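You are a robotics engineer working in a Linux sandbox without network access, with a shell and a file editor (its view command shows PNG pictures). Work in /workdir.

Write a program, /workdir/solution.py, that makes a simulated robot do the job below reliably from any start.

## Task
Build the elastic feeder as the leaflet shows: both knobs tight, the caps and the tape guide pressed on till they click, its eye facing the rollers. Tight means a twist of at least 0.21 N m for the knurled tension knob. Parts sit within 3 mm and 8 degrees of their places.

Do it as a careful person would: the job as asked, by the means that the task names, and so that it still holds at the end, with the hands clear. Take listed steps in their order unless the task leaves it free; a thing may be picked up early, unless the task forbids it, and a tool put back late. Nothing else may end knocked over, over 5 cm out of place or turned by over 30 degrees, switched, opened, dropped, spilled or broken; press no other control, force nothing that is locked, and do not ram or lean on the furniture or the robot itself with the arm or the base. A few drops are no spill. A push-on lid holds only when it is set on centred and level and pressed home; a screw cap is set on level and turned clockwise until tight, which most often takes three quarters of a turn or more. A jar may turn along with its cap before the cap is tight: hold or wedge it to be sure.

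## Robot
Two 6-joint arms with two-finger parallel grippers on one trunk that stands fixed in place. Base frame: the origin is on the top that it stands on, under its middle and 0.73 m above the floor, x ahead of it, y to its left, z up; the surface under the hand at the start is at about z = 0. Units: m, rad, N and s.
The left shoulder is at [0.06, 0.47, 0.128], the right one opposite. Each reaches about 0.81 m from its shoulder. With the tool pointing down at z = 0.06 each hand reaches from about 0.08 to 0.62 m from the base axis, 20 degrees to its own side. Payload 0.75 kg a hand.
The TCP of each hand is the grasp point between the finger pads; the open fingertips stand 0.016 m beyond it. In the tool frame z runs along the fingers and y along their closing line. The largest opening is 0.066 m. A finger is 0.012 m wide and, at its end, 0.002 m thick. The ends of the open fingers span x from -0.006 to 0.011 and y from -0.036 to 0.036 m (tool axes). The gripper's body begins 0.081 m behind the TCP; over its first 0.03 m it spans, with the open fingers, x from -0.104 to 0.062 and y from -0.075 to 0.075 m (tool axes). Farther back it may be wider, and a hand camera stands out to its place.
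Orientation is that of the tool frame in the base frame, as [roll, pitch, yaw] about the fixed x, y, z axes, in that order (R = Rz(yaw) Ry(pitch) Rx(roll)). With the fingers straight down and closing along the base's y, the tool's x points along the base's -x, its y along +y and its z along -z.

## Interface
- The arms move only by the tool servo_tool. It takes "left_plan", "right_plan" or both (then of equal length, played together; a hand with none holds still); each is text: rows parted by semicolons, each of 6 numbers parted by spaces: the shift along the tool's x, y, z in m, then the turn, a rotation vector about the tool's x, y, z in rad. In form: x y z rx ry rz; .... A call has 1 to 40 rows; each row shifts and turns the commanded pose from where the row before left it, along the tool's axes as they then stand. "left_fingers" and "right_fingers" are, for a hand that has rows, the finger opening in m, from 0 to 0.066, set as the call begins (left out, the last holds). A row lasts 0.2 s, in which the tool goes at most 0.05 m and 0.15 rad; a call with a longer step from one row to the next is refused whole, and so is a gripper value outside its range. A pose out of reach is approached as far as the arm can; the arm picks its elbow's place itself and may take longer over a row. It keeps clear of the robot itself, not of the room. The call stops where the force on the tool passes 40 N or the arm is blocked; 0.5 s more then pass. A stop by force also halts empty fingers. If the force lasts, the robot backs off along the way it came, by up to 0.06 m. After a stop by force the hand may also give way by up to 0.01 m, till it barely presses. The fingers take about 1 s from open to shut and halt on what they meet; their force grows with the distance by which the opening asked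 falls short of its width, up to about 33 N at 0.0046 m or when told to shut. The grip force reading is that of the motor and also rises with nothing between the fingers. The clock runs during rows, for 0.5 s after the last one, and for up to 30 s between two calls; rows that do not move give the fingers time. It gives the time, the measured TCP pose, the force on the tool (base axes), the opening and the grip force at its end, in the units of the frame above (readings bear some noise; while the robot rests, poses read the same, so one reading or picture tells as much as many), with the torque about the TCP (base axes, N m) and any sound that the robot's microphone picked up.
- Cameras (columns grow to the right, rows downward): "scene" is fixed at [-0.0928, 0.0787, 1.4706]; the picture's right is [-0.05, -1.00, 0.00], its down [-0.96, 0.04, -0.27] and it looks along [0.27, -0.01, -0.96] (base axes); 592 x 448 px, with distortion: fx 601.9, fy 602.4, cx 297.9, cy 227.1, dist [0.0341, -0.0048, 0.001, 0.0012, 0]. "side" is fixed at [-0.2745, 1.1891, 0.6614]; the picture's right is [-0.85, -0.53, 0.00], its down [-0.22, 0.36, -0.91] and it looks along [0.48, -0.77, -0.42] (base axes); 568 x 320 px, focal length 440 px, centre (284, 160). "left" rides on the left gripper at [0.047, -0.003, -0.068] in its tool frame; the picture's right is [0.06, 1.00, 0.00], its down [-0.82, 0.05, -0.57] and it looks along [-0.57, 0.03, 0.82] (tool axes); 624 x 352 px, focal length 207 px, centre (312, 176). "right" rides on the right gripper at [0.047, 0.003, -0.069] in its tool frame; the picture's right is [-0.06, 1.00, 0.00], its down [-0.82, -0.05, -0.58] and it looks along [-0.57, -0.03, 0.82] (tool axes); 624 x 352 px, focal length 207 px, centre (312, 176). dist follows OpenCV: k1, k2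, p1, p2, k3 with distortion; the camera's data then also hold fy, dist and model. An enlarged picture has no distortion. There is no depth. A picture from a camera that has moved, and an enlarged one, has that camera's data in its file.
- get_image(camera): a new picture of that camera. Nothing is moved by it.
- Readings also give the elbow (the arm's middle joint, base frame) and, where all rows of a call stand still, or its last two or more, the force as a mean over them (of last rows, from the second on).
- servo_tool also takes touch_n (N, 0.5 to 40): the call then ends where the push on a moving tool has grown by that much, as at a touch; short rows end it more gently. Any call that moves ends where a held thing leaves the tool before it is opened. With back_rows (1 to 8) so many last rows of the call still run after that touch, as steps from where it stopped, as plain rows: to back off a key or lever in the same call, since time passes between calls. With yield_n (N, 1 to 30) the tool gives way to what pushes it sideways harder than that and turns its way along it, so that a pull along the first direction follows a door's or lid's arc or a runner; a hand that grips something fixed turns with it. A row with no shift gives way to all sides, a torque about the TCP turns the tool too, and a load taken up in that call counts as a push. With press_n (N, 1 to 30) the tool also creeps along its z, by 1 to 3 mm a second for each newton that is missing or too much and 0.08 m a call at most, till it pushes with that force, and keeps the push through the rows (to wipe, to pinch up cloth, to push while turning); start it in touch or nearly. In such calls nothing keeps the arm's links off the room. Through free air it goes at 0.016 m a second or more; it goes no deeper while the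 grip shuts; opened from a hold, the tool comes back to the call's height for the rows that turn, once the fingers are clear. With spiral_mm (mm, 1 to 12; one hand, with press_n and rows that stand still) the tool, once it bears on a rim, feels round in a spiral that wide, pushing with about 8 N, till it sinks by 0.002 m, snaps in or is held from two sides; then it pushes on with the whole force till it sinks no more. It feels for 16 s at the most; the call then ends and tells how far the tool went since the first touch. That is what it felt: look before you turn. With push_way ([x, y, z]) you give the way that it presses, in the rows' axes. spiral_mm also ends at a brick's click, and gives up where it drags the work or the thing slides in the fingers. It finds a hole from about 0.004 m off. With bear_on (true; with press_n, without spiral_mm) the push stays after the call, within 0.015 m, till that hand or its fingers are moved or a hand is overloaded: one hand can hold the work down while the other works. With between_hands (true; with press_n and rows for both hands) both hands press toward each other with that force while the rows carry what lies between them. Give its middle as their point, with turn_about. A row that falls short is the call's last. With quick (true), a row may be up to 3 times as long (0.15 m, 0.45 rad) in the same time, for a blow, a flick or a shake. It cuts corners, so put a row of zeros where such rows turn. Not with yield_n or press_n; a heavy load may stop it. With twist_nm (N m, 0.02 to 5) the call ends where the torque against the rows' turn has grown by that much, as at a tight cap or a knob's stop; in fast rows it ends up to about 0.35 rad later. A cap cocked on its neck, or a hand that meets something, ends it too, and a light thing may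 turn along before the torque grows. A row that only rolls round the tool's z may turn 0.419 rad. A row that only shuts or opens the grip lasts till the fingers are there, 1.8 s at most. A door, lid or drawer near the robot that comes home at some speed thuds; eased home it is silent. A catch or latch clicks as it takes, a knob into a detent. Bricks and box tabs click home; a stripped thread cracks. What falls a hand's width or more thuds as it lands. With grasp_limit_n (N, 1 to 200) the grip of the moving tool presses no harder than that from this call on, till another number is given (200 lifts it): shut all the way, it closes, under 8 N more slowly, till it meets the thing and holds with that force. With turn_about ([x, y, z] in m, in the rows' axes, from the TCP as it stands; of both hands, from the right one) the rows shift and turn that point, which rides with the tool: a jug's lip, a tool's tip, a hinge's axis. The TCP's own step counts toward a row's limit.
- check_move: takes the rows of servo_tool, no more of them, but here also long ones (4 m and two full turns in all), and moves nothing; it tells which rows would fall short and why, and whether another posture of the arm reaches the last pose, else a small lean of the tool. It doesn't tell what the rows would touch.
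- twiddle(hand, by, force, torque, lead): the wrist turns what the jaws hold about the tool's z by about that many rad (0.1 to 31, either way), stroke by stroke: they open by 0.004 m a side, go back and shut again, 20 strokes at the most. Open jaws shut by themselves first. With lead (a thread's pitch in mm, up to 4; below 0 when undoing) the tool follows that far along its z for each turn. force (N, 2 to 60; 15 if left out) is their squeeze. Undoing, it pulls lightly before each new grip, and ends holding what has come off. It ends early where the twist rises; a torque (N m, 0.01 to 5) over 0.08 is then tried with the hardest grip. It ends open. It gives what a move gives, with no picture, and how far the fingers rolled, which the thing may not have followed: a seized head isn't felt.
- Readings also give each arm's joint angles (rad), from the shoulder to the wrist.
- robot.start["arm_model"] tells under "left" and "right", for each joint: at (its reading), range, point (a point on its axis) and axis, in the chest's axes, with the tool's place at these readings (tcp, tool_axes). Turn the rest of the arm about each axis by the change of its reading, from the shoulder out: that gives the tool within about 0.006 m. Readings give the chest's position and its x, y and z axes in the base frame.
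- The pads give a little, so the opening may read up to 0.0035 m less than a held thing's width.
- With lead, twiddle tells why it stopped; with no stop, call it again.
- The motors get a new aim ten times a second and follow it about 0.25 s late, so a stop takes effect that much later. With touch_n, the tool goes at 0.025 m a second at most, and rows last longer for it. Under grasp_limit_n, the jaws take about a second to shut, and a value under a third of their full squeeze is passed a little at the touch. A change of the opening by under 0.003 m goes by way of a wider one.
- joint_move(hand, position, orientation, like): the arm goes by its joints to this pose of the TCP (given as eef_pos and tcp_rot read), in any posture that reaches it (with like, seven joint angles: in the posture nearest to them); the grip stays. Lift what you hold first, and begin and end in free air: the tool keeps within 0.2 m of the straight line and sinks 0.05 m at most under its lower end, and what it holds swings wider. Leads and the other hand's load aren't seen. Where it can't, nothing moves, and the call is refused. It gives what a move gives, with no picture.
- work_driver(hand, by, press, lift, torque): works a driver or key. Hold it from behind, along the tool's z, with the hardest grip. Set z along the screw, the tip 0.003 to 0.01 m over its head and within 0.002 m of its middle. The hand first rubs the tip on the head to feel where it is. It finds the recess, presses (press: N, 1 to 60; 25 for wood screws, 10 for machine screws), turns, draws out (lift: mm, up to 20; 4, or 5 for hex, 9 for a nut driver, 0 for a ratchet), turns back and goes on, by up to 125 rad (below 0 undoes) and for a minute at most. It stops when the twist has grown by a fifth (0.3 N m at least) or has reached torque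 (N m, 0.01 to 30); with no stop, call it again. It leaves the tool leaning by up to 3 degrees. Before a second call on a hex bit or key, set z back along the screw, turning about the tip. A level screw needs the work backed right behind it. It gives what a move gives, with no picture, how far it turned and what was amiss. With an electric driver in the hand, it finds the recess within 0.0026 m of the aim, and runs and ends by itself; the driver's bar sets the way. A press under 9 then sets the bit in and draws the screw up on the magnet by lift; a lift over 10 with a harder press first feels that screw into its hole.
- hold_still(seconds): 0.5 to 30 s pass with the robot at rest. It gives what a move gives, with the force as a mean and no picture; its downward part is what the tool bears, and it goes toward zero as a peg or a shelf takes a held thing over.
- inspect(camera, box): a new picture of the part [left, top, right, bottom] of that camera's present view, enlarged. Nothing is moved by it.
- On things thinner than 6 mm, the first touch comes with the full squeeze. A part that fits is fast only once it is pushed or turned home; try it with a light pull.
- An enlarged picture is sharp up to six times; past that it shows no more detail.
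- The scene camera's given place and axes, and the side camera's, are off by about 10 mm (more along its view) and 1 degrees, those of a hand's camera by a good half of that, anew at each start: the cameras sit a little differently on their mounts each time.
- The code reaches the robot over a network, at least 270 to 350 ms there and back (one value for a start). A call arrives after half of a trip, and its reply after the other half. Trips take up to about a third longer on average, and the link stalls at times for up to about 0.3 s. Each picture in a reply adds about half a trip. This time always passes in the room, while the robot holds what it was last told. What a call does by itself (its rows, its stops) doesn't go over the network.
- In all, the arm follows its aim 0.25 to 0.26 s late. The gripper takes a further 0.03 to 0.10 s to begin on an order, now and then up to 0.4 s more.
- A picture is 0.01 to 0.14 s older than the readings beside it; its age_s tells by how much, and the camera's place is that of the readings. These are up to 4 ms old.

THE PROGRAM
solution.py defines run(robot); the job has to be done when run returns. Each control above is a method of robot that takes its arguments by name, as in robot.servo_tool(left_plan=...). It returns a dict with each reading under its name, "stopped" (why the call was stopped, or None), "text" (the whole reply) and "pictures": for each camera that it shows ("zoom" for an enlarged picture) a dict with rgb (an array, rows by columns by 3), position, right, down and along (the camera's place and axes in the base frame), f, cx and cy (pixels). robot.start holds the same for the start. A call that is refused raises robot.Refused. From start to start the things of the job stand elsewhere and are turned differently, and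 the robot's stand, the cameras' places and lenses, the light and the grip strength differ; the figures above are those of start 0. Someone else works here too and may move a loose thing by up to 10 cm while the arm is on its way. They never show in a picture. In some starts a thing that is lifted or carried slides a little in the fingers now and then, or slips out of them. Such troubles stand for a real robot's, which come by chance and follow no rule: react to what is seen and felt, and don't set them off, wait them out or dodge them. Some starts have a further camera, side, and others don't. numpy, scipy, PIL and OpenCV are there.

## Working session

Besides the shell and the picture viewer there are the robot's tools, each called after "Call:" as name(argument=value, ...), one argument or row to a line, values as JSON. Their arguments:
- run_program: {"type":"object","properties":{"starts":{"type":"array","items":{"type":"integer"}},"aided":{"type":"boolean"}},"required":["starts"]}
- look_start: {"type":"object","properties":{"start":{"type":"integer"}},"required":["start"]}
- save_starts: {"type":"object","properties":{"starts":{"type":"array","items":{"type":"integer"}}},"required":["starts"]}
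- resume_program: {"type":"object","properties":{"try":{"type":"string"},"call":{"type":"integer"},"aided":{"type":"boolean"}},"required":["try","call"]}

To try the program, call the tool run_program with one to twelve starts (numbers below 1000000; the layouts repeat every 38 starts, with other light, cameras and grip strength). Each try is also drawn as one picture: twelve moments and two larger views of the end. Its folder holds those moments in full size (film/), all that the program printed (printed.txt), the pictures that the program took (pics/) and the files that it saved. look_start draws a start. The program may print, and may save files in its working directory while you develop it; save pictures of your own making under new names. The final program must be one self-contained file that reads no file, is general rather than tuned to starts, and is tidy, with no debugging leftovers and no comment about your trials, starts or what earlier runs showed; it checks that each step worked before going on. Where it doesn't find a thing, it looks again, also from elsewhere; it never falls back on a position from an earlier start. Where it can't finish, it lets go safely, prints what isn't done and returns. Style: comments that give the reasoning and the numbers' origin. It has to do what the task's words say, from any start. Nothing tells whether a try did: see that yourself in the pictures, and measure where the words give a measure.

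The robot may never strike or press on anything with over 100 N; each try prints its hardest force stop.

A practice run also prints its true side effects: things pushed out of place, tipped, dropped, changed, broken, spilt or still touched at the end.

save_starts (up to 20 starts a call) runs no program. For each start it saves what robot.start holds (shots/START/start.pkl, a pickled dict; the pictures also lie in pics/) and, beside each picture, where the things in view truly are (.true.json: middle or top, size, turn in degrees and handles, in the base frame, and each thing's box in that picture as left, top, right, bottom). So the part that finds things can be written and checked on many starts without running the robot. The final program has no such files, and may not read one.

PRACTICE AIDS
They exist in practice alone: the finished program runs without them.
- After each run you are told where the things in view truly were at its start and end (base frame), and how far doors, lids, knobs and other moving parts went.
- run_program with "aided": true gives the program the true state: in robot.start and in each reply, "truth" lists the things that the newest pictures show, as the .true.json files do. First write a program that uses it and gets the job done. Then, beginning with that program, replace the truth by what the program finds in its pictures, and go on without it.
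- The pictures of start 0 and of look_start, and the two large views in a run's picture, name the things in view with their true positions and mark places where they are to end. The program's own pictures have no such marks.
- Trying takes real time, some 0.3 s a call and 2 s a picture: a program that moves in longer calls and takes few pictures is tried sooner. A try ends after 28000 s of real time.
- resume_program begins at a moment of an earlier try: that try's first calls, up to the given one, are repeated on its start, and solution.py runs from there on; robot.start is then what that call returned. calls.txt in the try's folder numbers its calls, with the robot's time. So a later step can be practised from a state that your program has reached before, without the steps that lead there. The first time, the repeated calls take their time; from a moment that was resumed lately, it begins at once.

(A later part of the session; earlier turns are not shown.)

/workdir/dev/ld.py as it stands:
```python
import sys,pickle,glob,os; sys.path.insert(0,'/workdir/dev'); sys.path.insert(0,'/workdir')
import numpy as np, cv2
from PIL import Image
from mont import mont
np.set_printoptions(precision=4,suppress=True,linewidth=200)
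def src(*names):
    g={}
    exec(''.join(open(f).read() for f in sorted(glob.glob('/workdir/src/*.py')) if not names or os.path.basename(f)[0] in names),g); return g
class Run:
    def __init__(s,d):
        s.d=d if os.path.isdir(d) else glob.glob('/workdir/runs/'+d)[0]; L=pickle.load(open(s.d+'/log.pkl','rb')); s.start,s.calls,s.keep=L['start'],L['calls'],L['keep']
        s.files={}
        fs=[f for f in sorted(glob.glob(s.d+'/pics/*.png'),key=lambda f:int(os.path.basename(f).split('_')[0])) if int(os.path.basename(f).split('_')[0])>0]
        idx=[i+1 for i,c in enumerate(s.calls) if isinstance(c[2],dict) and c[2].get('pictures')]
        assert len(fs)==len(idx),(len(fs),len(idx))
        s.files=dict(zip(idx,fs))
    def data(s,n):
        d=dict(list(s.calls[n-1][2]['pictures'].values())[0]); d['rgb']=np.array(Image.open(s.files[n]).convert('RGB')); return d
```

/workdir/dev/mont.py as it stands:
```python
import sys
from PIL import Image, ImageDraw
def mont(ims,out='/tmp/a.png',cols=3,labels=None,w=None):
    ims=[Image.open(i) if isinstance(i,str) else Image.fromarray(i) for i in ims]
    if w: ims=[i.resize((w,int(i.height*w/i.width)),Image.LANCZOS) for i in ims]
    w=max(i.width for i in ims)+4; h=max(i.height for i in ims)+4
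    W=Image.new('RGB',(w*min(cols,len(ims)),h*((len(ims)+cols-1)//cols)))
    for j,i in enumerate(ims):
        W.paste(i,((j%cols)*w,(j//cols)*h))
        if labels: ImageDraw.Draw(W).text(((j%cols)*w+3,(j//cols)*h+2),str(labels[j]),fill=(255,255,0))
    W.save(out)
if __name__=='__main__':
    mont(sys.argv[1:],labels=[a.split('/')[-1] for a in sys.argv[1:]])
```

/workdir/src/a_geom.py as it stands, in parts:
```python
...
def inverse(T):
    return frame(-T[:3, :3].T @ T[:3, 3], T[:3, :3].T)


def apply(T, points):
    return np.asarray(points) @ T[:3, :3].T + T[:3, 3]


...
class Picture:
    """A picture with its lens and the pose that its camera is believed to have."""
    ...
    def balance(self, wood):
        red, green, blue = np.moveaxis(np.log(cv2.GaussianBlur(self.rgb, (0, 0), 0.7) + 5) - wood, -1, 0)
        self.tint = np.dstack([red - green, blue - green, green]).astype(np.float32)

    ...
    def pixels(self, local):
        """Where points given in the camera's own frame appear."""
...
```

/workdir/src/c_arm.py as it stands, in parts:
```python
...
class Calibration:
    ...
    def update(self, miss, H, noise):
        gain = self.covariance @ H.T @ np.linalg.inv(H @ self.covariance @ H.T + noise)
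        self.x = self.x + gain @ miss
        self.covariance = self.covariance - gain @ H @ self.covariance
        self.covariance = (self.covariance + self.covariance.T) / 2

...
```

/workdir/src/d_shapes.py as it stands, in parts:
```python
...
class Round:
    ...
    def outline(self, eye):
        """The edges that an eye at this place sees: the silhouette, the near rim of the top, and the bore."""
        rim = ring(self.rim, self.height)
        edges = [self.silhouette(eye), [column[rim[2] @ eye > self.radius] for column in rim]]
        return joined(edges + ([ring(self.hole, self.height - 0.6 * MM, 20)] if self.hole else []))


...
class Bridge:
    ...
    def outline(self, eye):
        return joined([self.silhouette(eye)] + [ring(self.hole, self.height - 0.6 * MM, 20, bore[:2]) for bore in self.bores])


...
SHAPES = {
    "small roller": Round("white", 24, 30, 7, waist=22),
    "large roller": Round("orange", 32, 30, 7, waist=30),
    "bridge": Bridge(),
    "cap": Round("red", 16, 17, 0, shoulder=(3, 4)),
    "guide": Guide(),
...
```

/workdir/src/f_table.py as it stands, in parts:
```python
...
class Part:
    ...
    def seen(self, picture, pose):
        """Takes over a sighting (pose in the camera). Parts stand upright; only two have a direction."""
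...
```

```bash
cd /workdir && for s in 1 4 17; do echo "## $s"; grep -v ' new \|  \. ' runs/013_start$s/dbg.txt | cut -c1-150 | sed -n '14,52p'; done
```

```text
## 1
[40] missing []
[40] == the small roller on the front pin right cost 0.5 direct [ 0.164 -0.049] tilt 0.00
[44] measure small roller [0.4 0.4] yaw 0 z -0.1 0.83 0.64
[47] SETBACK the small roller isn't where it was seen
[48] == the small roller on the front pin left cost 0.5 direct [0.472 0.166] tilt 0.00
[53] measure small roller [ 0.3 -0.2] yaw 0 z 0.2 0.86 0.59
[55] measure small roller [-0.   0.2] yaw 0 z 0.3 0.82 0.75
[59] load small roller [ 1.6  0.1 20.9] moved [-0.   0.1  0.4] [ 0.4 -1.7  0. ] 0.62 0.62
[61] load small roller [ 1.7  0.1 21. ] moved [-0.1 -0.1 -0.1] [-0.5  1.4 -0. ] 0.59 0.85
[62] base left surprise 3.8 [285.9  82.8 -84.6] [-0.7  0.4 -0.7 -0.   0.   0.1]
[62] offset [2.28 0.84] miss 2.43 over entry 14.2 [-0.3  1.2 -0. ]
[67] load small roller [ 1.7  0.  20.5] moved [ 0.  -0.   0.4] [ 0.1 -0.  -0. ] 0.62 0.83
[68] base left surprise 2.4 [285.8  83.2 -84.6] [-0.8  0.1 -0.  -0.  -0.   0. ]
[68] offset [-0.21 -0.15] miss 0.26 over entry 3.2 [ 0.1  0.1 -0. ]
[70] load small roller [ 1.6 -0.  20.6] moved [ 0.1 -0.  -0. ] [-0.   0.1 -0. ] 0.68 0.85
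[71] base left surprise 1.2 [285.8  83.4 -84.6] [-0.5  0.6 -0.1 -0.  -0.   0. ]
[71] offset [-0.59 -0.84] miss 1.03 over entry -7.7 [ 0.1  0.2 -0.2]
[72] pressed small roller height 0.4 
[74] base left surprise 2.4 [285.7  83.7 -84.6] [-0.3  0.4 -0.3 -0.  -0.1 -0. ]
[75] on pin small roller [ 0.3 -0.5  0.1] 0.57 0.73
[76] DONE the small roller on the front pin
[76] == the large roller on the middle pin right cost 0.5 direct [ 0.52  -0.326] tilt 0.00
[80] measure large roller [ 0.5 -0.4] yaw 0 z 0.4 0.83 0.75
[83] measure large roller [-0.2  0. ] yaw 0 z 0.2 0.81 0.84
[87] load large roller [-0.9 -0.8 19.3] moved [-0.3  1.5  0.1] [1.3 1.1 0. ] 0.78 0.87
[89] load large roller [ 0.3 -0.8 18.7] moved [ 0.7 -0.8  0.7] [-0.9 -0.7  0. ] 0.81 0.87
[90] base right surprise 3.0 [285.4  83.3 -84.6] [ 0.8  0.5  0.6  0.1 -0.   0. ]
[90] offset [ 0.01 -4.29] miss 4.29 over entry 17.2 [-1.4 -0.9  0.2]
[95] load large roller [ 0.1 -0.6 18.6] moved [-0.2  0.   0.1] [-0.1 -0.  -0. ] 0.81 0.9
[96] base right surprise 2.6 [285.3  83.  -84.6] [ 0.5  0.3  0.6  0.   0.  -0. ]
[96] offset [-0.74 -0.91] miss 1.17 over entry 2.9 [-0.1 -0.2  0.1]
[101] load large roller [ 0.1 -0.6 18.7] moved [-0.1  0.  -0.1] [0. 0. 0.] 0.81 0.9
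[102] base right surprise 0.7 [285.3  82.9 -84.6] [ 0.2  0.2  0.3  0.1 -0.  -0. ]
[102] offset [-1.03  1.53] miss 1.85 over entry 5.2 [ 0.3  0.6 -0.1]
[107] load large roller [ 0.1 -0.6 18.6] moved [0. 0. 0.] [ 0. -0.  0.] 0.81 0.9
[108] base right surprise 0.9 [285.4  82.7 -84.6] [ 0.3  0.2  0.4  0.   0.  -0. ]
[108] offset [ 0.67 -1.3 ] miss 1.46 over entry 1.7 [-0.6 -0.1  0. ]
[113] load large roller [ 0.1 -0.6 18.6] moved [ 0. -0.  0.] [ 0. -0.  0.] 0.81 0.92
[114] base right surprise 0.3 [285.4  82.7 -84.6] [ 0.2  0.2  0.3  0.   0.  -0. ]
## 4
[39] missing []
[39] == the small roller on the front pin left cost 0.5 direct [0.469 0.151] tilt 0.00
[44] measure small roller [ 0.2 -0.1] yaw 0 z 0.1 0.85 0.65
[47] measure small roller [-0.3  0.3] yaw 0 z 0.8 0.74 0.48
[51] load small roller [ 1.2 -0.2 20.2] moved [0.3 0.6 1.7] [-0.2 -0.3 -0. ] 0.55 0.78
[52] load small roller [ 0.2 -0.2 20. ] moved [1.2 0.4 1.8] [-0.8 -1.8  0. ] 0.68 0.86
[55] load small roller [ 1.6 -0.1 18.8] moved [-1.3  0.3  1.3] [ 0.3 -0.2  0. ] 0.64 0.66
[56] base left surprise 5.2 [199.1  58.2 -71.7] [ 0.1  2.2 -0.3 -0.   0.   0.3]
[56] offset [-3.85 -2.69] miss 4.70 over entry 13.1 [ 0.4  0.3 -1. ]
[61] load small roller [ 1.6 -0.1 18.8] moved [-0.  0.  0.] [ 0. -0.  0.] 0.56 0.64
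[62] load small roller [ 1.5 -0.1 19.5] moved [ 0.1  0.  -0.7] [0.4 1.8 0. ] 0.59 0.82
[63] base left surprise 1.9 [198.9  58.3 -71.6] [ 0.   1.3 -0.3 -0.   0.   0.2]
[63] offset [0.46 0.28] miss 0.53 over entry 2.4 [0.5 1.9 0.2]
[65] load small roller [ 1.4 -0.1 19.5] moved [ 0. -0.  0.] [-0.  -0.1  0. ] 0.61 0.83
[66] base left surprise 0.7 [198.9  58.4 -71.6] [ 0.   0.9 -0.1  0.   0.   0.1]
[66] offset [ 1.84 -0.22] miss 1.85 over entry 1.0 [-0.1 -0.9  0.2]
[68] load small roller [ 1.4 -0.1 19.5] moved [0. 0. 0.] [-0. -0.  0.] 0.51 0.86
[69] load small roller [ 1.4 -0.1 19.6] moved [ 0.  0. -0.] [ 0.   0.1 -0. ] 0.37 0.78
[69] SETBACK the small roller isn't seen in the hand
[75] load small roller [ 1.4 -0.1 19.7] moved [ 0.1 -0.  -0.2] [-0.   0.1  0. ] 0.39 0.82
[76] load small roller [-2.2 -0.2 21.4] moved [ 3.1 -1.9 -1.9] [-2.5 -3.4 -0. ] 0.35 0.72
[76] SETBACK the small roller isn't seen in the hand
[82] load small roller [ 1.4 -0.1 19.7] moved [ 0.1 -0.  -0.2] [-0.  0.  0.] 0.38 0.81
[83] load small roller [-2.4 -0.1 21.5] moved [ 3.3 -1.9 -2.1] [-2.4 -3.6 -0. ] 0.35 0.74
[83] SETBACK the small roller isn't seen in the hand
[89] load small roller [ 1.4 -0.1 19.7] moved [ 0.1 -0.  -0.2] [-0.  0. -0.] 0.33 0.77
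[90] load small roller [-2.4 -0.  21.6] moved [ 3.4 -1.9 -2.1] [-2.3 -3.7  0. ] 0.34 0.75
[90] SETBACK the small roller isn't seen in the hand
[96] load small roller [ 1.4 -0.1 19.7] moved [ 0.1 -0.  -0.2] [-0.   0.1 -0. ] 0.37 0.76
[97] load small roller [-11.9   0.2  22.1] moved [11.7 -6.4 -2.7] [-11.7 -20.4   0.1] 0.36 0.32
[97] SETBACK the small roller isn't seen in the hand
[103] load small roller [ 1.4 -0.1 19.7] moved [ 0.1 -0.  -0.1] [-0.1  0.1  0. ] 0.36 0.8
[104] load small roller [-12.    0.2  22.1] moved [11.7 -6.5 -2.7] [-11.7 -20.5   0.1] 0.36 0.32
[104] SETBACK the small roller isn't seen in the hand
[110] load small roller [ 1.4 -0.1 19.7] moved [ 0.1 -0.  -0.2] [-0.1  0.1  0. ] 0.41 0.79
[111] load small roller [-11.9   0.1  22. ] moved [11.7 -6.5 -2.6] [-11.9 -20.6   0.1] 0.39 0.31
[111] SETBACK the small roller isn't seen in the hand
[117] load small roller [ 1.4 -0.1 19.6] moved [ 0.1 -0.  -0.1] [-0.1  0.1 -0. ] 0.36 0.81
[118] load small roller [-11.9   0.1  22.1] moved [11.7 -6.5 -2.7] [-11.9 -20.5   0.1] 0.36 0.3
## 17
[41] missing []
[41] == the small roller on the front pin right cost 0.5 direct [ 0.452 -0.208] tilt 0.00
[45] measure small roller [0.  0.5] yaw 0 z -0.2 0.82 0.56
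[48] measure small roller [-0.1 -0. ] yaw 0 z -0.0 0.77 0.72
[51] load small roller [ 0.7 -0.5 20.8] moved [-0.3 -0.5  0.2] [ 1.5  1.  -0. ] 0.69 0.69
[53] load small roller [ 0.8 -0.5 21. ] moved [ 0.1 -0.  -0.2] [-1.1 -0.8  0. ] 0.76 0.91
[54] base right surprise 5.0 [298.7 -20.4 -81.9] [ 0.9 -1.2  0.7  0.   0.1  0.1]
[54] offset [-3.3   0.65] miss 3.36 over entry 15.1 [-1.4 -0.8  0.1]
[59] load small roller [ 0.5 -0.6 21.1] moved [-0.2  0.2 -0. ] [ 0. -0.  0.] 0.65 0.92
[60] base right surprise 2.2 [298.8 -20.3 -81.9] [ 0.1 -0.9  0.4  0.   0.1  0.1]
[60] offset [ 1.69 -0.14] miss 1.69 over entry 2.9 [-0.1 -0.6 -0. ]
[64] load small roller [ 0.4 -0.6 21.2] moved [-0.   0.1 -0.1] [-0.  0.  0.] 0.68 0.91
[65] base right surprise 0.4 [298.7 -20.3 -81.9] [-0.2 -0.4  0.3  0.   0.   0. ]
[65] offset [0.25 0.38] miss 0.45 over entry 3.6 [-0.1  0.2 -0.1]
[67] load small roller [ 0.4 -0.6 21.3] moved [-0.   0.  -0.1] [-0. -0.  0.] 0.71 0.91
[68] base right surprise 0.7 [298.8 -20.2 -81.9] [-0.2 -0.4  0.4  0.   0.   0. ]
[68] offset [0.88 0.11] miss 0.89 over entry -7.5 [-0.2  0.1 -0.1]
[69] pressed small roller height -0.3 
[71] base right surprise 0.9 [298.6 -20.3 -81.9] [-0.3 -0.4  0.2  0.   0.   0. ]
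[72] on pin small roller [-0.2  0.2 -4.2] 0.59 0.42
[73] SETBACK the small roller isn't on its pin
[74] == the small roller on the front pin left cost 1.5 direct [0.449 0.034] tilt 0.24
[79] measure small roller [ 0.2 -0.3] yaw 0 z 0.7 0.86 0.63
[82] measure small roller [-0.2 -0. ] yaw 0 z 0.6 0.79 0.64
[85] load small roller [ 6.5  0.6 20.2] moved [-1.4  1.2  1.8] [-0.1 -0.4  0. ] 0.79 0.92
[87] load small roller [ 4.8  0.7 21.8] moved [ 2.   0.4 -1.2] [ 0.7 -1.3 -0. ] 0.61 0.84
[88] base left surprise 5.1 [299.  -21.  -81.9] [-0.4  2.7  1.1  0.1 -0.1 -0.1]
[88] offset [-0.08 -3.51] miss 3.51 over entry 13.7 [ 0.6 -1.   0.1]
[91] load small roller [ 4.7  0.6 21.8] moved [ 0.1 -0.1  0. ] [-0.1 -0.2 -0. ] 0.67 0.81
[92] base left surprise 1.6 [299.2 -21.3 -81.9] [-0.2  1.4  0.6  0.1 -0.   0. ]
[92] offset [ 0.18 -1.36] miss 1.37 over entry 3.8 [-0.3 -0.1  0. ]
[97] load small roller [ 2.9  0.1 23.4] moved [ 2.2 -0.1 -1.2] [-0.8 -1.9 -0. ] 0.64 0.73
[98] base left surprise 0.9 [299.4 -21.5 -81.9] [-0.   0.9  0.5  0.1 -0.   0. ]
[98] offset [ 2.55 -0.92] miss 2.71 over entry 0.2 [-0.7 -1.6 -0.3]
[101] load small roller [ 3.2  0.1 22.8] moved [-0.4 -0.1  0.5] [-0.2 -0.3  0. ] 0.67 0.76
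[102] base left surprise 0.6 [299.5 -21.6 -81.9] [-0.1  0.8  0.4  0.  -0.   0. ]
[102] offset [-0.23 -0.84] miss 0.87 over entry 4.2 [-0.2  0.1  0.2]
[104] load small roller [ 3.3  0.1 22.6] moved [-0.1 -0.   0.1] [ 0.1 -0.   0. ] 0.57 0.71
[105] base left surprise 0.5 [299.6 -21.7 -81.9] [-0.   0.7  0.4  0.  -0.   0. ]
```

```bash
cd /workdir/dev && cat > fv.py <<'E'
# view fits: python fv.py run:call ...
from ld import *
G=src('a','b','c','d'); globals().update(G)
RC={}
def getrun(d):
    if d not in RC: RC[d]=Run(d)
    return RC[d]
def picture(r,n):
    p=Picture(r.data(n)); k=r.keep['pics'][n]; p.pose=k[0]; p.tool=k[3]; p.side=k[1]
    if k[4] is not None: p.balance(k[4])
    return p
def overlay(p,shape,pose,col=(0,255,255),im=None):
    im=p.rgb.astype(np.uint8).copy() if im is None else im
    for u in p.pixels(apply(pose,shape.outline(inverse(pose)[:3,3])[0])): cv2.circle(im,tuple(np.round(u*8).astype(int).tolist()),8,col,-1,cv2.LINE_AA,3)
    return im
if __name__=='__main__':
    ims=[];labs=[]
    for a in sys.argv[1:]:
        d,ns=a.split(':'); r=getrun(d)
        for n in map(int,ns.split(',')):
            p=picture(r,n); f=[f for f in r.keep['fits'] if f[2]==n]
            ims.append(overlay(p,SHAPES[f[0][1]],f[0][3]) if f else p.rgb.astype(np.uint8)); labs.append('%s:%d '%(d,n)+('%s %.2f %.2f'%(f[0][0],f[0][4],f[0][5]) if f else ''))
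    mont(ims,cols=3 if len(ims)>4 else 2,labels=labs)
E
python fv.py 013_start1:44,47,59,75 013_start4:47,69 013_start17:72,85,97; tail -n1 ../runs/013_*/dbg.txt
```

```text
==> ../runs/013_start1/dbg.txt <==
[238] real 435 cpu 103

==> ../runs/013_start17/dbg.txt <==
[412] real 798 cpu 194

==> ../runs/013_start4/dbg.txt <==
[146] real 214 cpu 36
```

View /tmp/a.png

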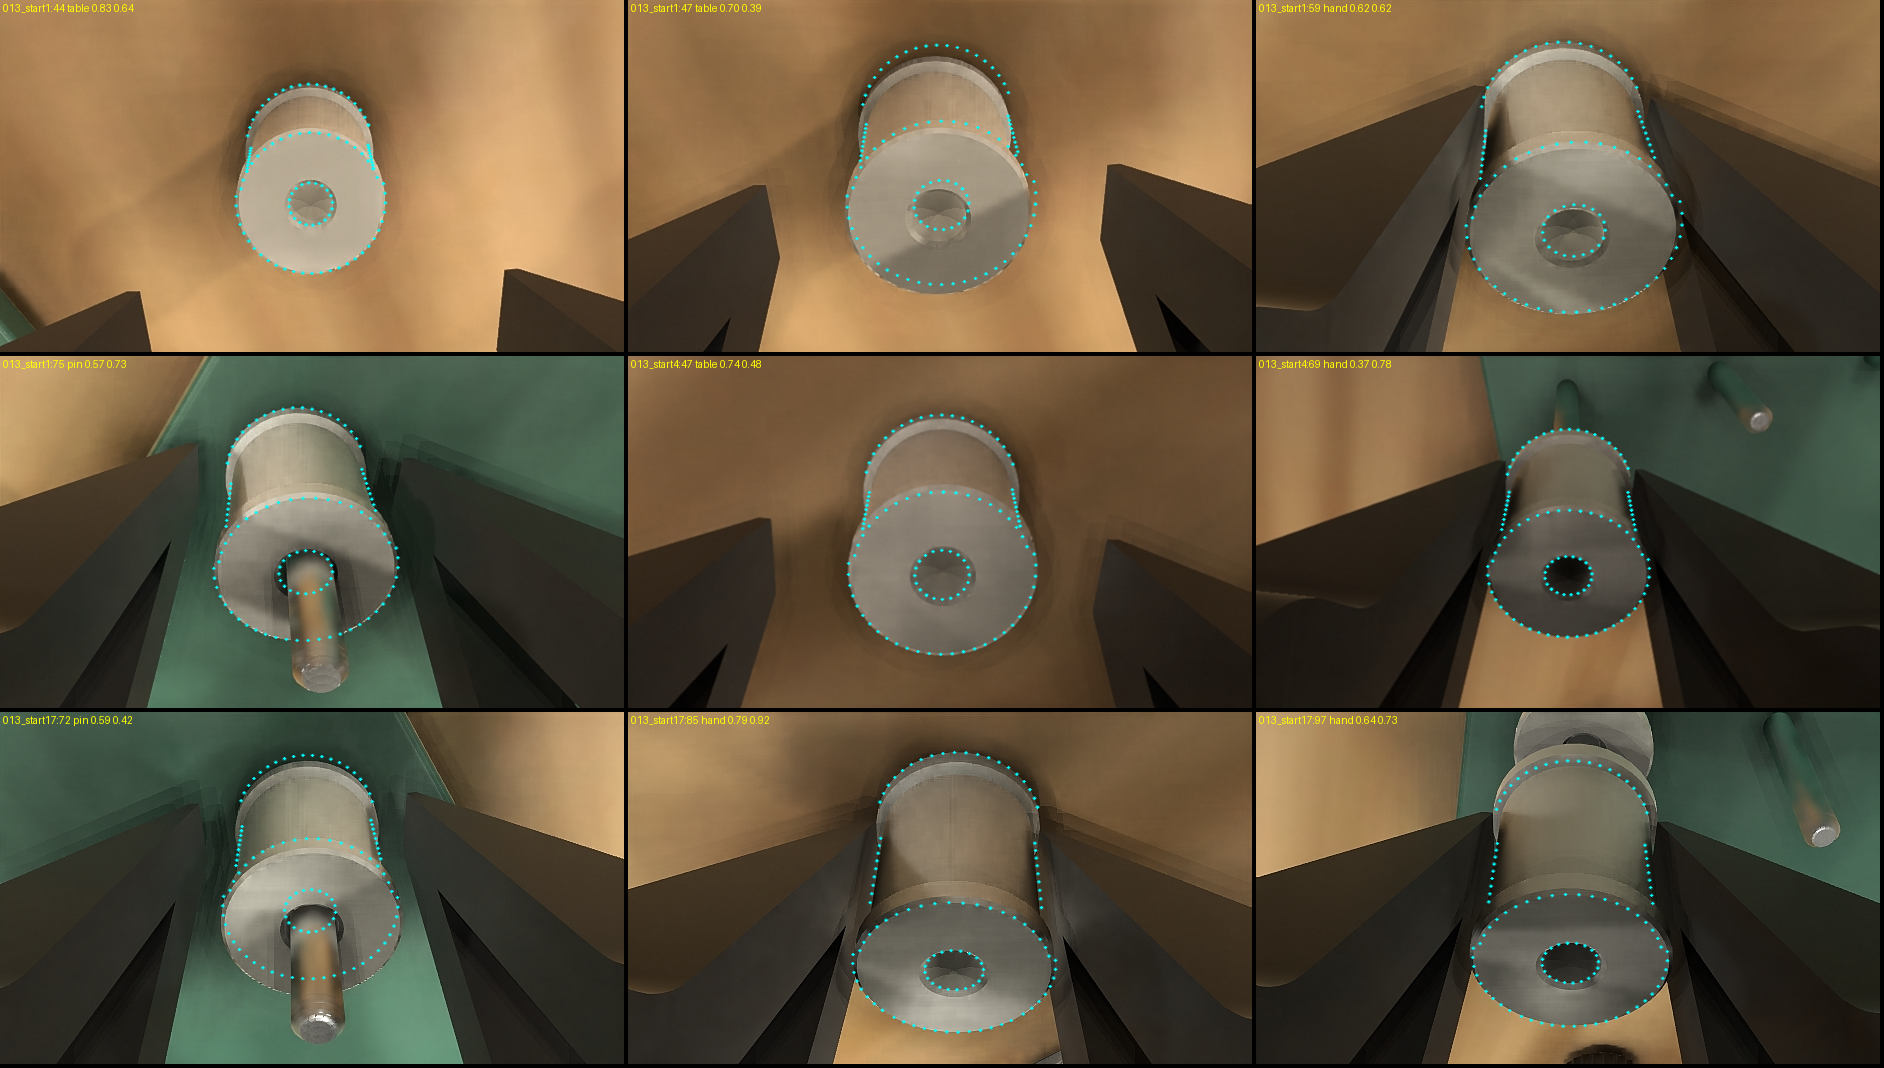

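```bash
cd /workdir/dev && cat > b6.py <<'E'
from fv import *
r=Run('007_start0'); ims=[];labs=[]; seen=set()
for z in r.keep['z']:
    if z[0]=='hand' and (z[1],z[2]) not in seen and z[1] not in [s[0] for s in seen]:
        zs=[y for y in r.keep['z'] if y[0]=='hand' and y[1]==z[1]]; y=zs[min(2,len(zs)-1)]; seen.add((z[1],z[2]))
        im=r.data(y[3])['rgb']; ims.append(np.clip(im.astype(float)*1.5,0,255).astype(np.uint8)); labs.append('%s %d'%(y[1],y[3]))
r=Run('011_start0'); y=[y for y in r.keep['z'] if y[0]=='hand'][-1]; ims.append(np.clip(r.data(y[3])['rgb'].astype(float)*2,0,255).astype(np.uint8)); labs.append('knob')
mont(ims,cols=3,labels=labs)
T={t['name']:t.get('size') for t in Run('007_start0').start['truth']}; print(T)
E
python b6.py
```

```text
Traceback (most recent call last):
  File "/workdir/dev/b6.py", line 7, in <module>
    r=Run('011_start0'); y=[y for y in r.keep['z'] if y[0]=='hand'][-1]; ims.append(np.clip(r.data(y[3])['rgb'].astype(float)*2,0,255).astype(np.uint8)); labs.append('knob')
  File "/workdir/dev/ld.py", line 15, in __init__
    assert len(fs)==len(idx),(len(fs),len(idx))
           ^^^^^^^^^^^^^^^^^
AssertionError: (75, 74)
```

View /tmp/a.png

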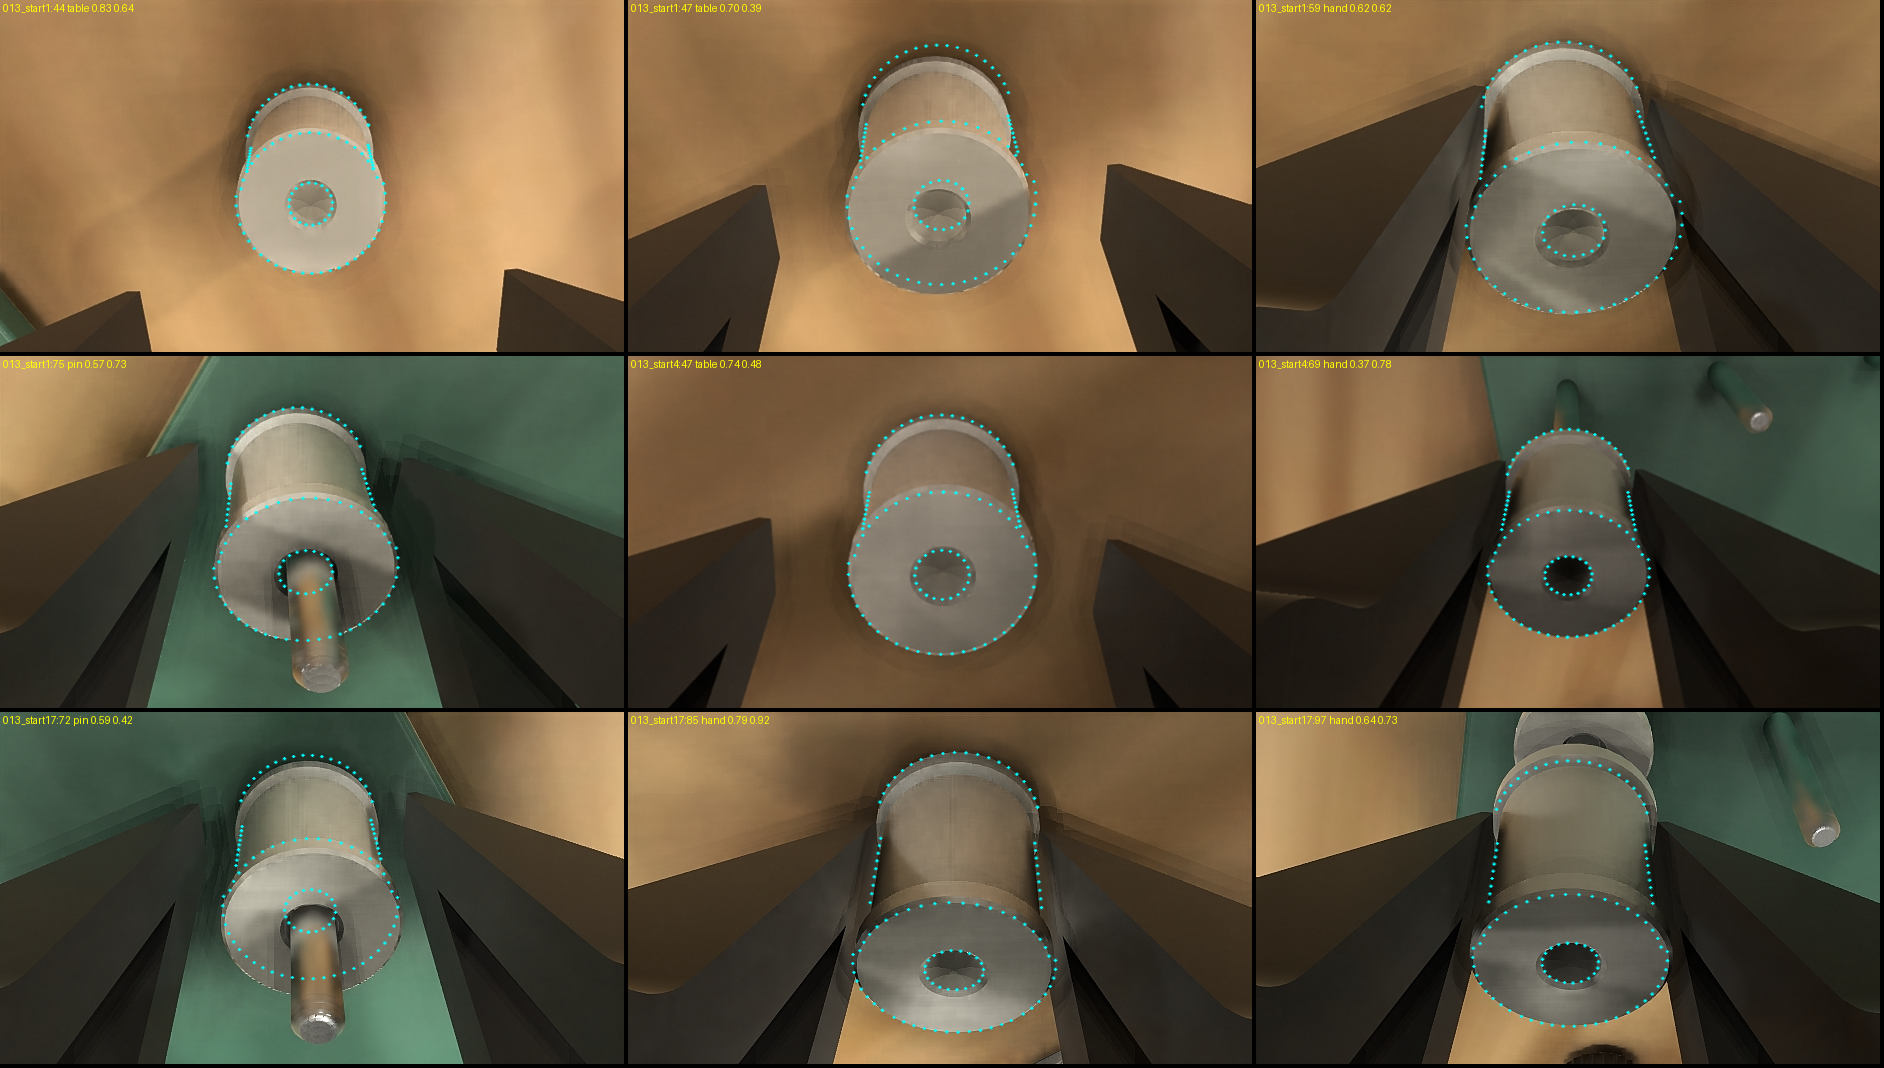

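```bash
cd /workdir/dev && sed -i 's/        assert len(fs)==len(idx),(len(fs),len(idx))/        fs=fs[len(fs)-len(idx):]/' ld.py && python b6.py
```

```text
{'feeder base': [0.28, 0.13, 0.104], 'brake pad': [0.032, 0.032, 0.008], 'spool plate': [0.058, 0.058, 0.009], 'black elastic spool': [0.055, 0.055, 0.052], 'spool collar': [0.026, 0.026, 0.012], 'white elastic spool': [0.055, 0.055, 0.052], 'small roller': [0.024, 0.024, 0.03], 'large roller': [0.032, 0.032, 0.03], 'roller bridge': [0.022, 0.112, 0.009], 'knurled tension knob': [0.03, 0.03, 0.015], 'pin cap': [0.016, 0.016, 0.017]}
```

View /tmp/a.png

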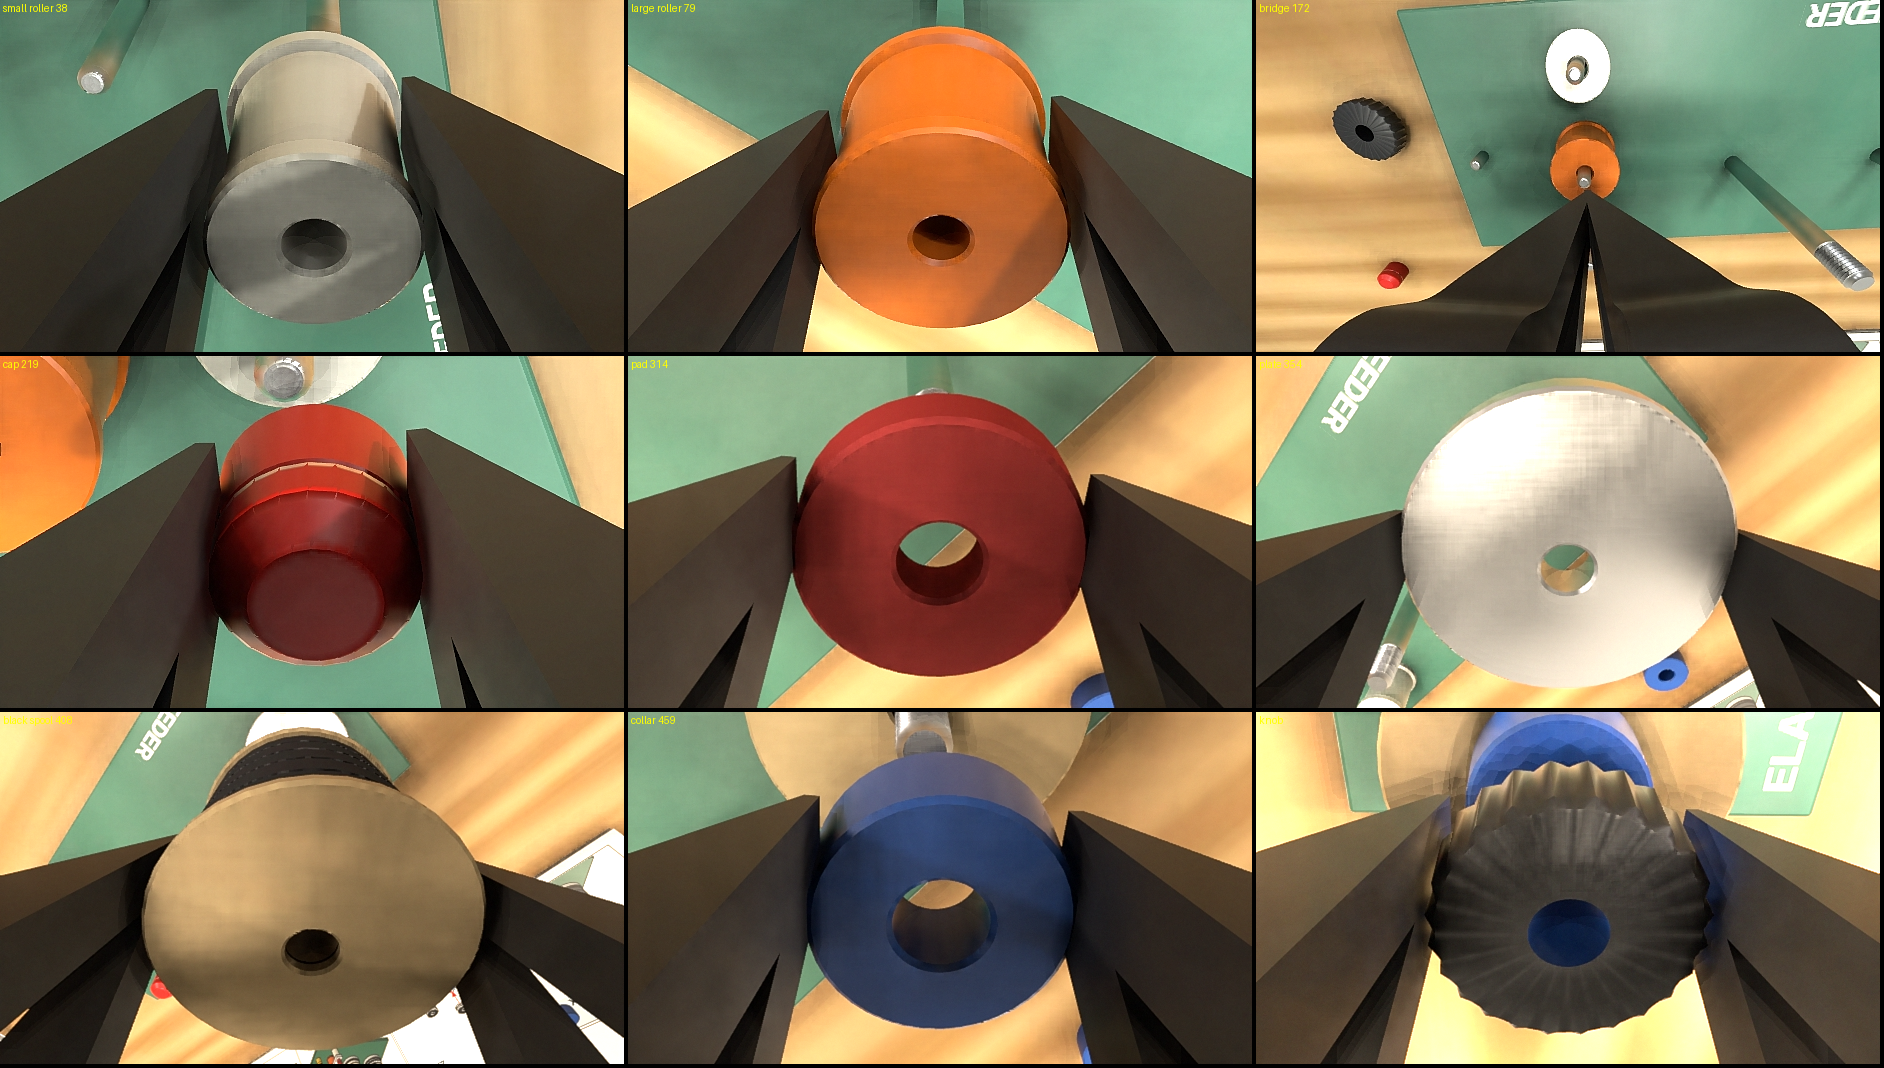

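```bash
cd /workdir/dev && cat > b7.py <<'E'
from ld import *
r=Run(sys.argv[1]); a,b=map(int,sys.argv[2:4])
np.set_printoptions(precision=1,suppress=True,linewidth=200,formatter={'float':lambda v:'%5.1f'%v})
G=src('a','b','c'); pa=None
for n,s,aim,q,trim,d in r.keep['moves']:
    if a<=n<=b:
        cmd=aim-G['friction_lag'](aim,d)+trim
        if pa is None: pa,pc,pq=aim,cmd,q
        print(n,s[0],'daim',((aim-pa)*1e3)[:5],'dcmd',((cmd-pc)*1e3)[:5],'dq',((q-pq)*1e3)[:5],'q-aim',((q-aim)*1e3)[:5],'q-cmd',((q-cmd)*1e3)[:5])
        pa,pc,pq=aim,cmd,q
E
python b7.py 013_start1 88 120
```

```text
88 r daim [  0.0   0.0   0.0   0.0   0.0] dcmd [  0.0   0.0   0.0   0.0   0.0] dq [  0.0   0.0   0.0   0.0   0.0] q-aim [  2.1  -5.9   7.3   3.3   1.1] q-cmd [ -0.3  -0.9   7.3   1.3   3.1]
91 r daim [  1.4 -14.6  73.1  -8.2 -78.2] dcmd [  1.4 -60.2  73.1 -12.2 -78.2] dq [  2.7  -1.7  54.8 -12.8 -66.2] q-aim [  3.4   6.9 -11.0  -1.3  13.2] q-cmd [  1.0  57.6 -11.0   0.7  15.2]
92 r daim [  0.0   0.0   0.0   0.0   0.0] dcmd [ -4.8  -6.9  11.0   4.0 -13.2] dq [ -1.1  -7.5  11.9   3.3 -14.8] q-aim [  2.4  -0.6   0.8   2.0  -1.6] q-cmd [  4.8  57.0 -10.2   0.0  13.6]
93 r daim [  0.0   0.0   0.0   0.0   0.0] dcmd [ -2.4  45.7 -12.5  -4.0   4.0] dq [ -3.6   0.3   8.1  -0.8 -11.2] q-aim [ -1.2  -0.3   9.0   1.3 -12.8] q-cmd [  3.5  11.6  10.4   3.3  -1.6]
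94 r daim [  0.0   0.0   0.0   0.0   0.0] dcmd [  4.8   0.3  -9.0  -1.3  12.8] dq [  2.6   0.2  -4.7  -2.5  10.4] q-aim [  1.4  -0.1   4.2  -1.3  -2.4] q-cmd [  1.4  11.5  14.7   2.0  -4.0]
97 r daim [ -0.3  -3.4   6.2  -0.2  -3.7] dcmd [ -5.1 -49.0  18.8  -0.2  -7.7] dq [  0.9  -2.4  -0.4  -1.1   6.2] q-aim [  2.6   0.9  -2.4  -2.2   7.5] q-cmd [  7.4  58.2  -4.5   1.0   9.9]
98 r daim [  0.0   0.0   0.0   0.0   0.0] dcmd [ -2.6  -0.9   2.4   4.0  -7.5] dq [ -3.2  -0.8  -1.7   2.2   3.1] q-aim [ -0.6   0.1  -4.2  -0.0  10.6] q-cmd [  6.8  58.3  -8.7  -0.8  20.5]
99 r daim [  0.0   0.0   0.0   0.0   0.0] dcmd [  0.0  -0.1   4.2   0.0 -10.6] dq [ -0.9  -7.7  13.5   1.9 -25.0] q-aim [ -1.5  -7.6   9.3   1.8 -14.4] q-cmd [  5.9  50.7   0.6   1.1   6.0]
100 r daim [  0.0   0.0   0.0   0.0   0.0] dcmd [  4.8  45.6 -12.5  -4.0   4.0] dq [ -0.4   1.6  -2.9  -1.7   2.8] q-aim [ -1.8  -6.0   6.4   0.2 -11.6] q-cmd [  0.7   6.6  10.3   3.4   4.8]
103 r daim [  0.6   0.4  -0.5  -0.7   0.6] dcmd [  0.6   0.4  -0.5  -0.7   0.6] dq [  1.2  -0.1   0.8  -0.3  -1.7] q-aim [ -1.2  -6.6   7.8   0.6 -13.9] q-cmd [  1.3   6.1  11.6   3.8   2.5]
104 r daim [  0.0   0.0   0.0   0.0   0.0] dcmd [  1.2   6.6  -7.8  -0.6  13.9] dq [  2.7   4.7  -7.1  -4.3  12.9] q-aim [  1.5  -1.8   0.7  -3.7  -1.0] q-cmd [  2.8   4.3  12.3   0.1   1.5]
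105 r daim [  0.0   0.0   0.0   0.0   0.0] dcmd [ -4.8   1.8  -0.7   4.0   1.0] dq [ -0.0   1.1  -1.7  -0.0   0.6] q-aim [  1.5  -0.7  -1.1  -3.7  -0.4] q-cmd [  7.6   3.6  11.2  -3.9   1.1]
106 r daim [  0.0   0.0   0.0   0.0   0.0] dcmd [ -1.5   0.7  12.5   3.7   0.4] dq [ -4.2   2.7   4.2  11.7   1.5] q-aim [ -2.8   2.0   3.1   8.0   1.0] q-cmd [  4.9   5.5   2.8   4.2   2.1]
109 r daim [ -0.8  -1.3   2.0   1.0  -0.7] dcmd [ -0.8 -46.9   2.0   1.0  -4.7] dq [ -0.3  -0.6   1.5   0.0  -0.8] q-aim [ -2.3   2.7   2.5   7.0   0.9] q-cmd [  5.3  51.8   2.2   3.2   6.0]
110 r daim [  0.0   0.0   0.0   0.0   0.0] dcmd [  4.8  -2.7 -12.5  -4.0  -0.9] dq [  0.3  -1.4  -5.5  -0.3  -1.3] q-aim [ -2.0   1.3  -3.0   6.8  -0.4] q-cmd [  0.8  53.1   9.3   6.9   5.6]
111 r daim [  0.0   0.0   0.0   0.0   0.0] dcmd [  2.0  -1.3  12.5  -6.8   0.0] dq [  2.4  -0.8  -0.7  -7.6   0.5] q-aim [  0.4   0.5  -3.7  -0.8   0.0] q-cmd [  1.2  53.6  -4.0   6.0   6.0]
112 r daim [  0.0   0.0   0.0   0.0   0.0] dcmd [  0.0  -0.5   3.7   4.0  -0.0] dq [  1.5  -3.3  13.4  -0.5  -4.7] q-aim [  1.9  -2.9   9.7  -1.4  -4.7] q-cmd [  2.7  50.7   5.7   1.5   1.3]
115 r daim [ -0.2   0.3  -0.4   0.5  -0.0] dcmd [ -5.0  45.9 -12.9   0.5  -0.0] dq [  0.1   0.0  -5.7   0.5   0.3] q-aim [  2.2  -3.1   4.3  -1.3  -4.3] q-cmd [  7.8   4.9  12.9   1.6   1.7]
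116 r daim [  0.0   0.0   0.0   0.0   0.0] dcmd [ -2.2   3.1  -4.3   1.3   4.0] dq [ -2.4   2.9  -3.9   0.8   4.0] q-aim [ -0.1  -0.3   0.4  -0.5  -0.4] q-cmd [  7.7   4.6  13.3   1.1   1.7]
117 r daim [ -0.0   7.4  26.8   0.0 -34.2] dcmd [ -0.0   7.4  39.4   0.0 -38.2] dq [ -0.8   2.0  39.7  -0.1 -42.6] q-aim [ -0.9  -5.6  13.3  -0.6  -8.8] q-cmd [  6.9  -0.8  13.6   1.0  -2.8]
120 r daim [  0.3  29.0  63.6  -0.6 -92.9] dcmd [  0.3  29.0  63.6  -0.6 -92.9] dq [ -0.1  31.9  45.1  -0.8 -74.6] q-aim [ -1.3  -2.7  -5.2  -0.8   9.5] q-cmd [  6.5   2.2  -4.8   0.7  15.6]
```

```bash
cd /workdir/dev && cat > b8.py <<'E'
from ld import *
r=Run(sys.argv[1]); a,b=map(int,sys.argv[2:4])
np.set_printoptions(precision=1,suppress=True,linewidth=200,formatter={'float':lambda v:'%6.1f'%v})
G=src('a','b','c')
for n,s,aim,q,trim,d in r.keep['moves']:
    if a<=n<=b:
        cmd=aim-G['friction_lag'](aim,d)+trim; R=r.calls[n-1][2]; j=np.array(R[s+'_joint angles']); j[0]*=1 if s=='left' else -1
        nx=r.keep['pics'].get(n+1)
        print(n,'t%.1f'%R['time'],len(r.calls[n-1][1][s+'_plan'].split(';')),'j',j*1e3,'q-j',((q-j)*1e3)[[1,2,4]],'cmd',(cmd*1e3)[[1,2,4]],'pic-q',((nx[2]-q)*1e3)[[0,1,2,4]] if nx else '')
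E
python b8.py 013_start1 88 117
```

```text
Traceback (most recent call last):
  File "/workdir/dev/b8.py", line 9, in <module>
    print(n,'t%.1f'%R['time'],len(r.calls[n-1][1][s+'_plan'].split(';')),'j',j*1e3,'q-j',((q-j)*1e3)[[1,2,4]],'cmd',(cmd*1e3)[[1,2,4]],'pic-q',((nx[2]-q)*1e3)[[0,1,2,4]] if nx else '')
                                                                                           ~^~
ValueError: operands could not be broadcast together with shapes (6,) (7,) 
```

```bash
cd /workdir/dev && sed -i "s/j=np.array(R\[s+'_joint angles'\]); j\[0\]\*=1 if s=='left' else -1/j=np.array(R[s+'_joint angles'])[[0,1,3,4,5,6]]/" b8.py && python b8.py 013_start1 88 117; python - <<'E'
from ld import *
r=Run('013_start1'); print(r.calls[91][2]['text']); print(r.calls[91][1])
E
```

```text
88 t224.2 24 j [1124.0  759.0  852.0   52.0 1552.0  274.0] q-j [  -2.6    4.8   -1.8] cmd [ 757.3  849.6 1547.1] pic-q [   0.8    2.8    0.6   -0.4]
91 t226.7 3 j [1126.0  757.0  909.0   40.0 1485.0  276.0] q-j [  -2.3    2.6   -0.9] cmd [ 697.1  922.7 1468.9] pic-q 
92 t227.9 2 j [1126.0  750.0  918.0   42.0 1473.0  279.0] q-j [  -2.9    5.5   -3.7] cmd [ 690.1  933.7 1455.7] pic-q 
93 t229.1 2 j [1122.0  750.0  929.0   42.0 1461.0  274.0] q-j [  -2.6    2.6   -2.9] cmd [ 735.8  921.2 1459.7] pic-q 
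94 t230.3 2 j [1124.0  750.0  923.0   38.0 1470.0  278.0] q-j [  -2.4    3.9   -1.5] cmd [ 736.1  912.2 1472.5] pic-q [   0.6    1.8   -3.5    2.4]
97 t232.6 2 j [1126.0  749.0  922.0   38.0 1478.0  278.0] q-j [  -3.8    4.5   -3.3] cmd [ 687.1  931.0 1464.8] pic-q 
98 t233.8 2 j [1122.0  747.0  922.0   40.0 1478.0  276.0] q-j [  -2.6    2.7   -0.2] cmd [ 686.1  933.4 1457.3] pic-q 
99 t235.0 2 j [1121.0  740.0  932.0   42.0 1456.0  276.0] q-j [  -3.3    6.2   -3.2] cmd [ 686.0  937.6 1446.8] pic-q 
100 t236.2 2 j [1121.0  740.0  934.0   40.0 1456.0  276.0] q-j [  -1.7    1.3   -0.4] cmd [ 731.6  925.1 1450.8] pic-q [   0.4    1.0   -1.1    0.0]
103 t238.5 2 j [1122.0  740.0  932.0   40.0 1456.0  276.0] q-j [  -1.8    4.2   -2.1] cmd [ 732.0  924.6 1451.3] pic-q 
104 t239.8 2 j [1124.0  744.0  927.0   37.0 1468.0  279.0] q-j [  -1.1    2.1   -1.3] cmd [ 738.6  916.8 1465.2] pic-q 
105 t241.0 2 j [1124.0  745.0  927.0   37.0 1468.0  279.0] q-j [  -1.0    0.3   -0.7] cmd [ 740.4  916.1 1466.3] pic-q 
106 t242.2 2 j [1121.0  747.0  930.0   47.0 1470.0  274.0] q-j [  -0.3    1.5   -1.2] cmd [ 741.2  928.7 1466.7] pic-q [   0.7   -0.5    1.3   -0.2]
109 t244.4 2 j [1121.0  747.0  930.0   47.0 1470.0  274.0] q-j [  -0.9    2.9   -2.0] cmd [ 694.2  930.7 1462.0] pic-q 
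110 t245.7 2 j [1121.0  747.0  925.0   47.0 1468.0  274.0] q-j [  -2.3    2.4   -1.4] cmd [ 691.6  918.2 1461.1] pic-q 
111 t246.9 2 j [1124.0  745.0  925.0   40.0 1468.0  276.0] q-j [  -1.1    1.7   -0.9] cmd [ 690.3  930.7 1461.1] pic-q 
112 t248.1 2 j [1124.0  744.0  935.0   38.0 1466.0  278.0] q-j [  -3.5    5.1   -3.6] cmd [ 689.8  934.4 1461.0] pic-q [  -0.0    1.2   -1.9    2.2]
115 t250.4 2 j [1124.0  742.0  934.0   40.0 1463.0  278.0] q-j [  -1.4    0.4   -0.3] cmd [ 735.7  921.5 1461.0] pic-q 
116 t251.6 2 j [1122.0  747.0  927.0   40.0 1470.0  276.0] q-j [  -3.6    3.5   -3.3] cmd [ 738.8  917.2 1465.0] pic-q 
117 t253.8 7 j [1122.0  749.0  967.0   40.0 1426.0  274.0] q-j [  -3.6    3.2   -2.0] cmd [ 746.2  956.6 1426.8] pic-q [   0.6    1.5   -1.6    1.4]
time: 227.9
left_eef_pos: [0.3218, 0.5027, 0.3045]
left_tcp_rot: [3.133, -0.005, 3.125]
left_force: [1.0, 0.4, 0.1]
left_torque: [-0.05, -0.02, -0.02]
left_grip_width: 0.0324
left_finger_force: 0.1
left_joint angles: [-0.119, -0.283, 0.0, 1.613, -0.009, 1.817, -0.14]
left_elbow: [0.0344, 0.4675, 0.4307]
right_eef_pos: [0.288, 0.027, 0.0779]
right_tcp_rot: [3.101, -0.01, -2.3]
right_force: [2.9, 6.7, 0.0]
right_torque: [-0.1, 0.03, 0.01]
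right_grip_width: 0.0301
right_finger_force: 32.9
right_joint angles: [1.126, 0.75, 0.0, 0.918, 0.042, 1.473, 0.279]
right_elbow: [0.1686, -0.2458, 0.308]
right joints allow a turn about the tool's z of: [2.793, -3.316]
chest position: [-0.0001, 0.0, 0.1281]
chest axes: [[1.0, 0.0, 0.0], [0.0, 1.0, 0.0], [0.0, 0.0, 1.0]]
{'right_plan': '-0.000970 -0.001626 -0.000596 -0.006109 -0.007860 0.006214; 0.000000 0.000000 0.000000 0.000000 0.000000 0.000000'}
```

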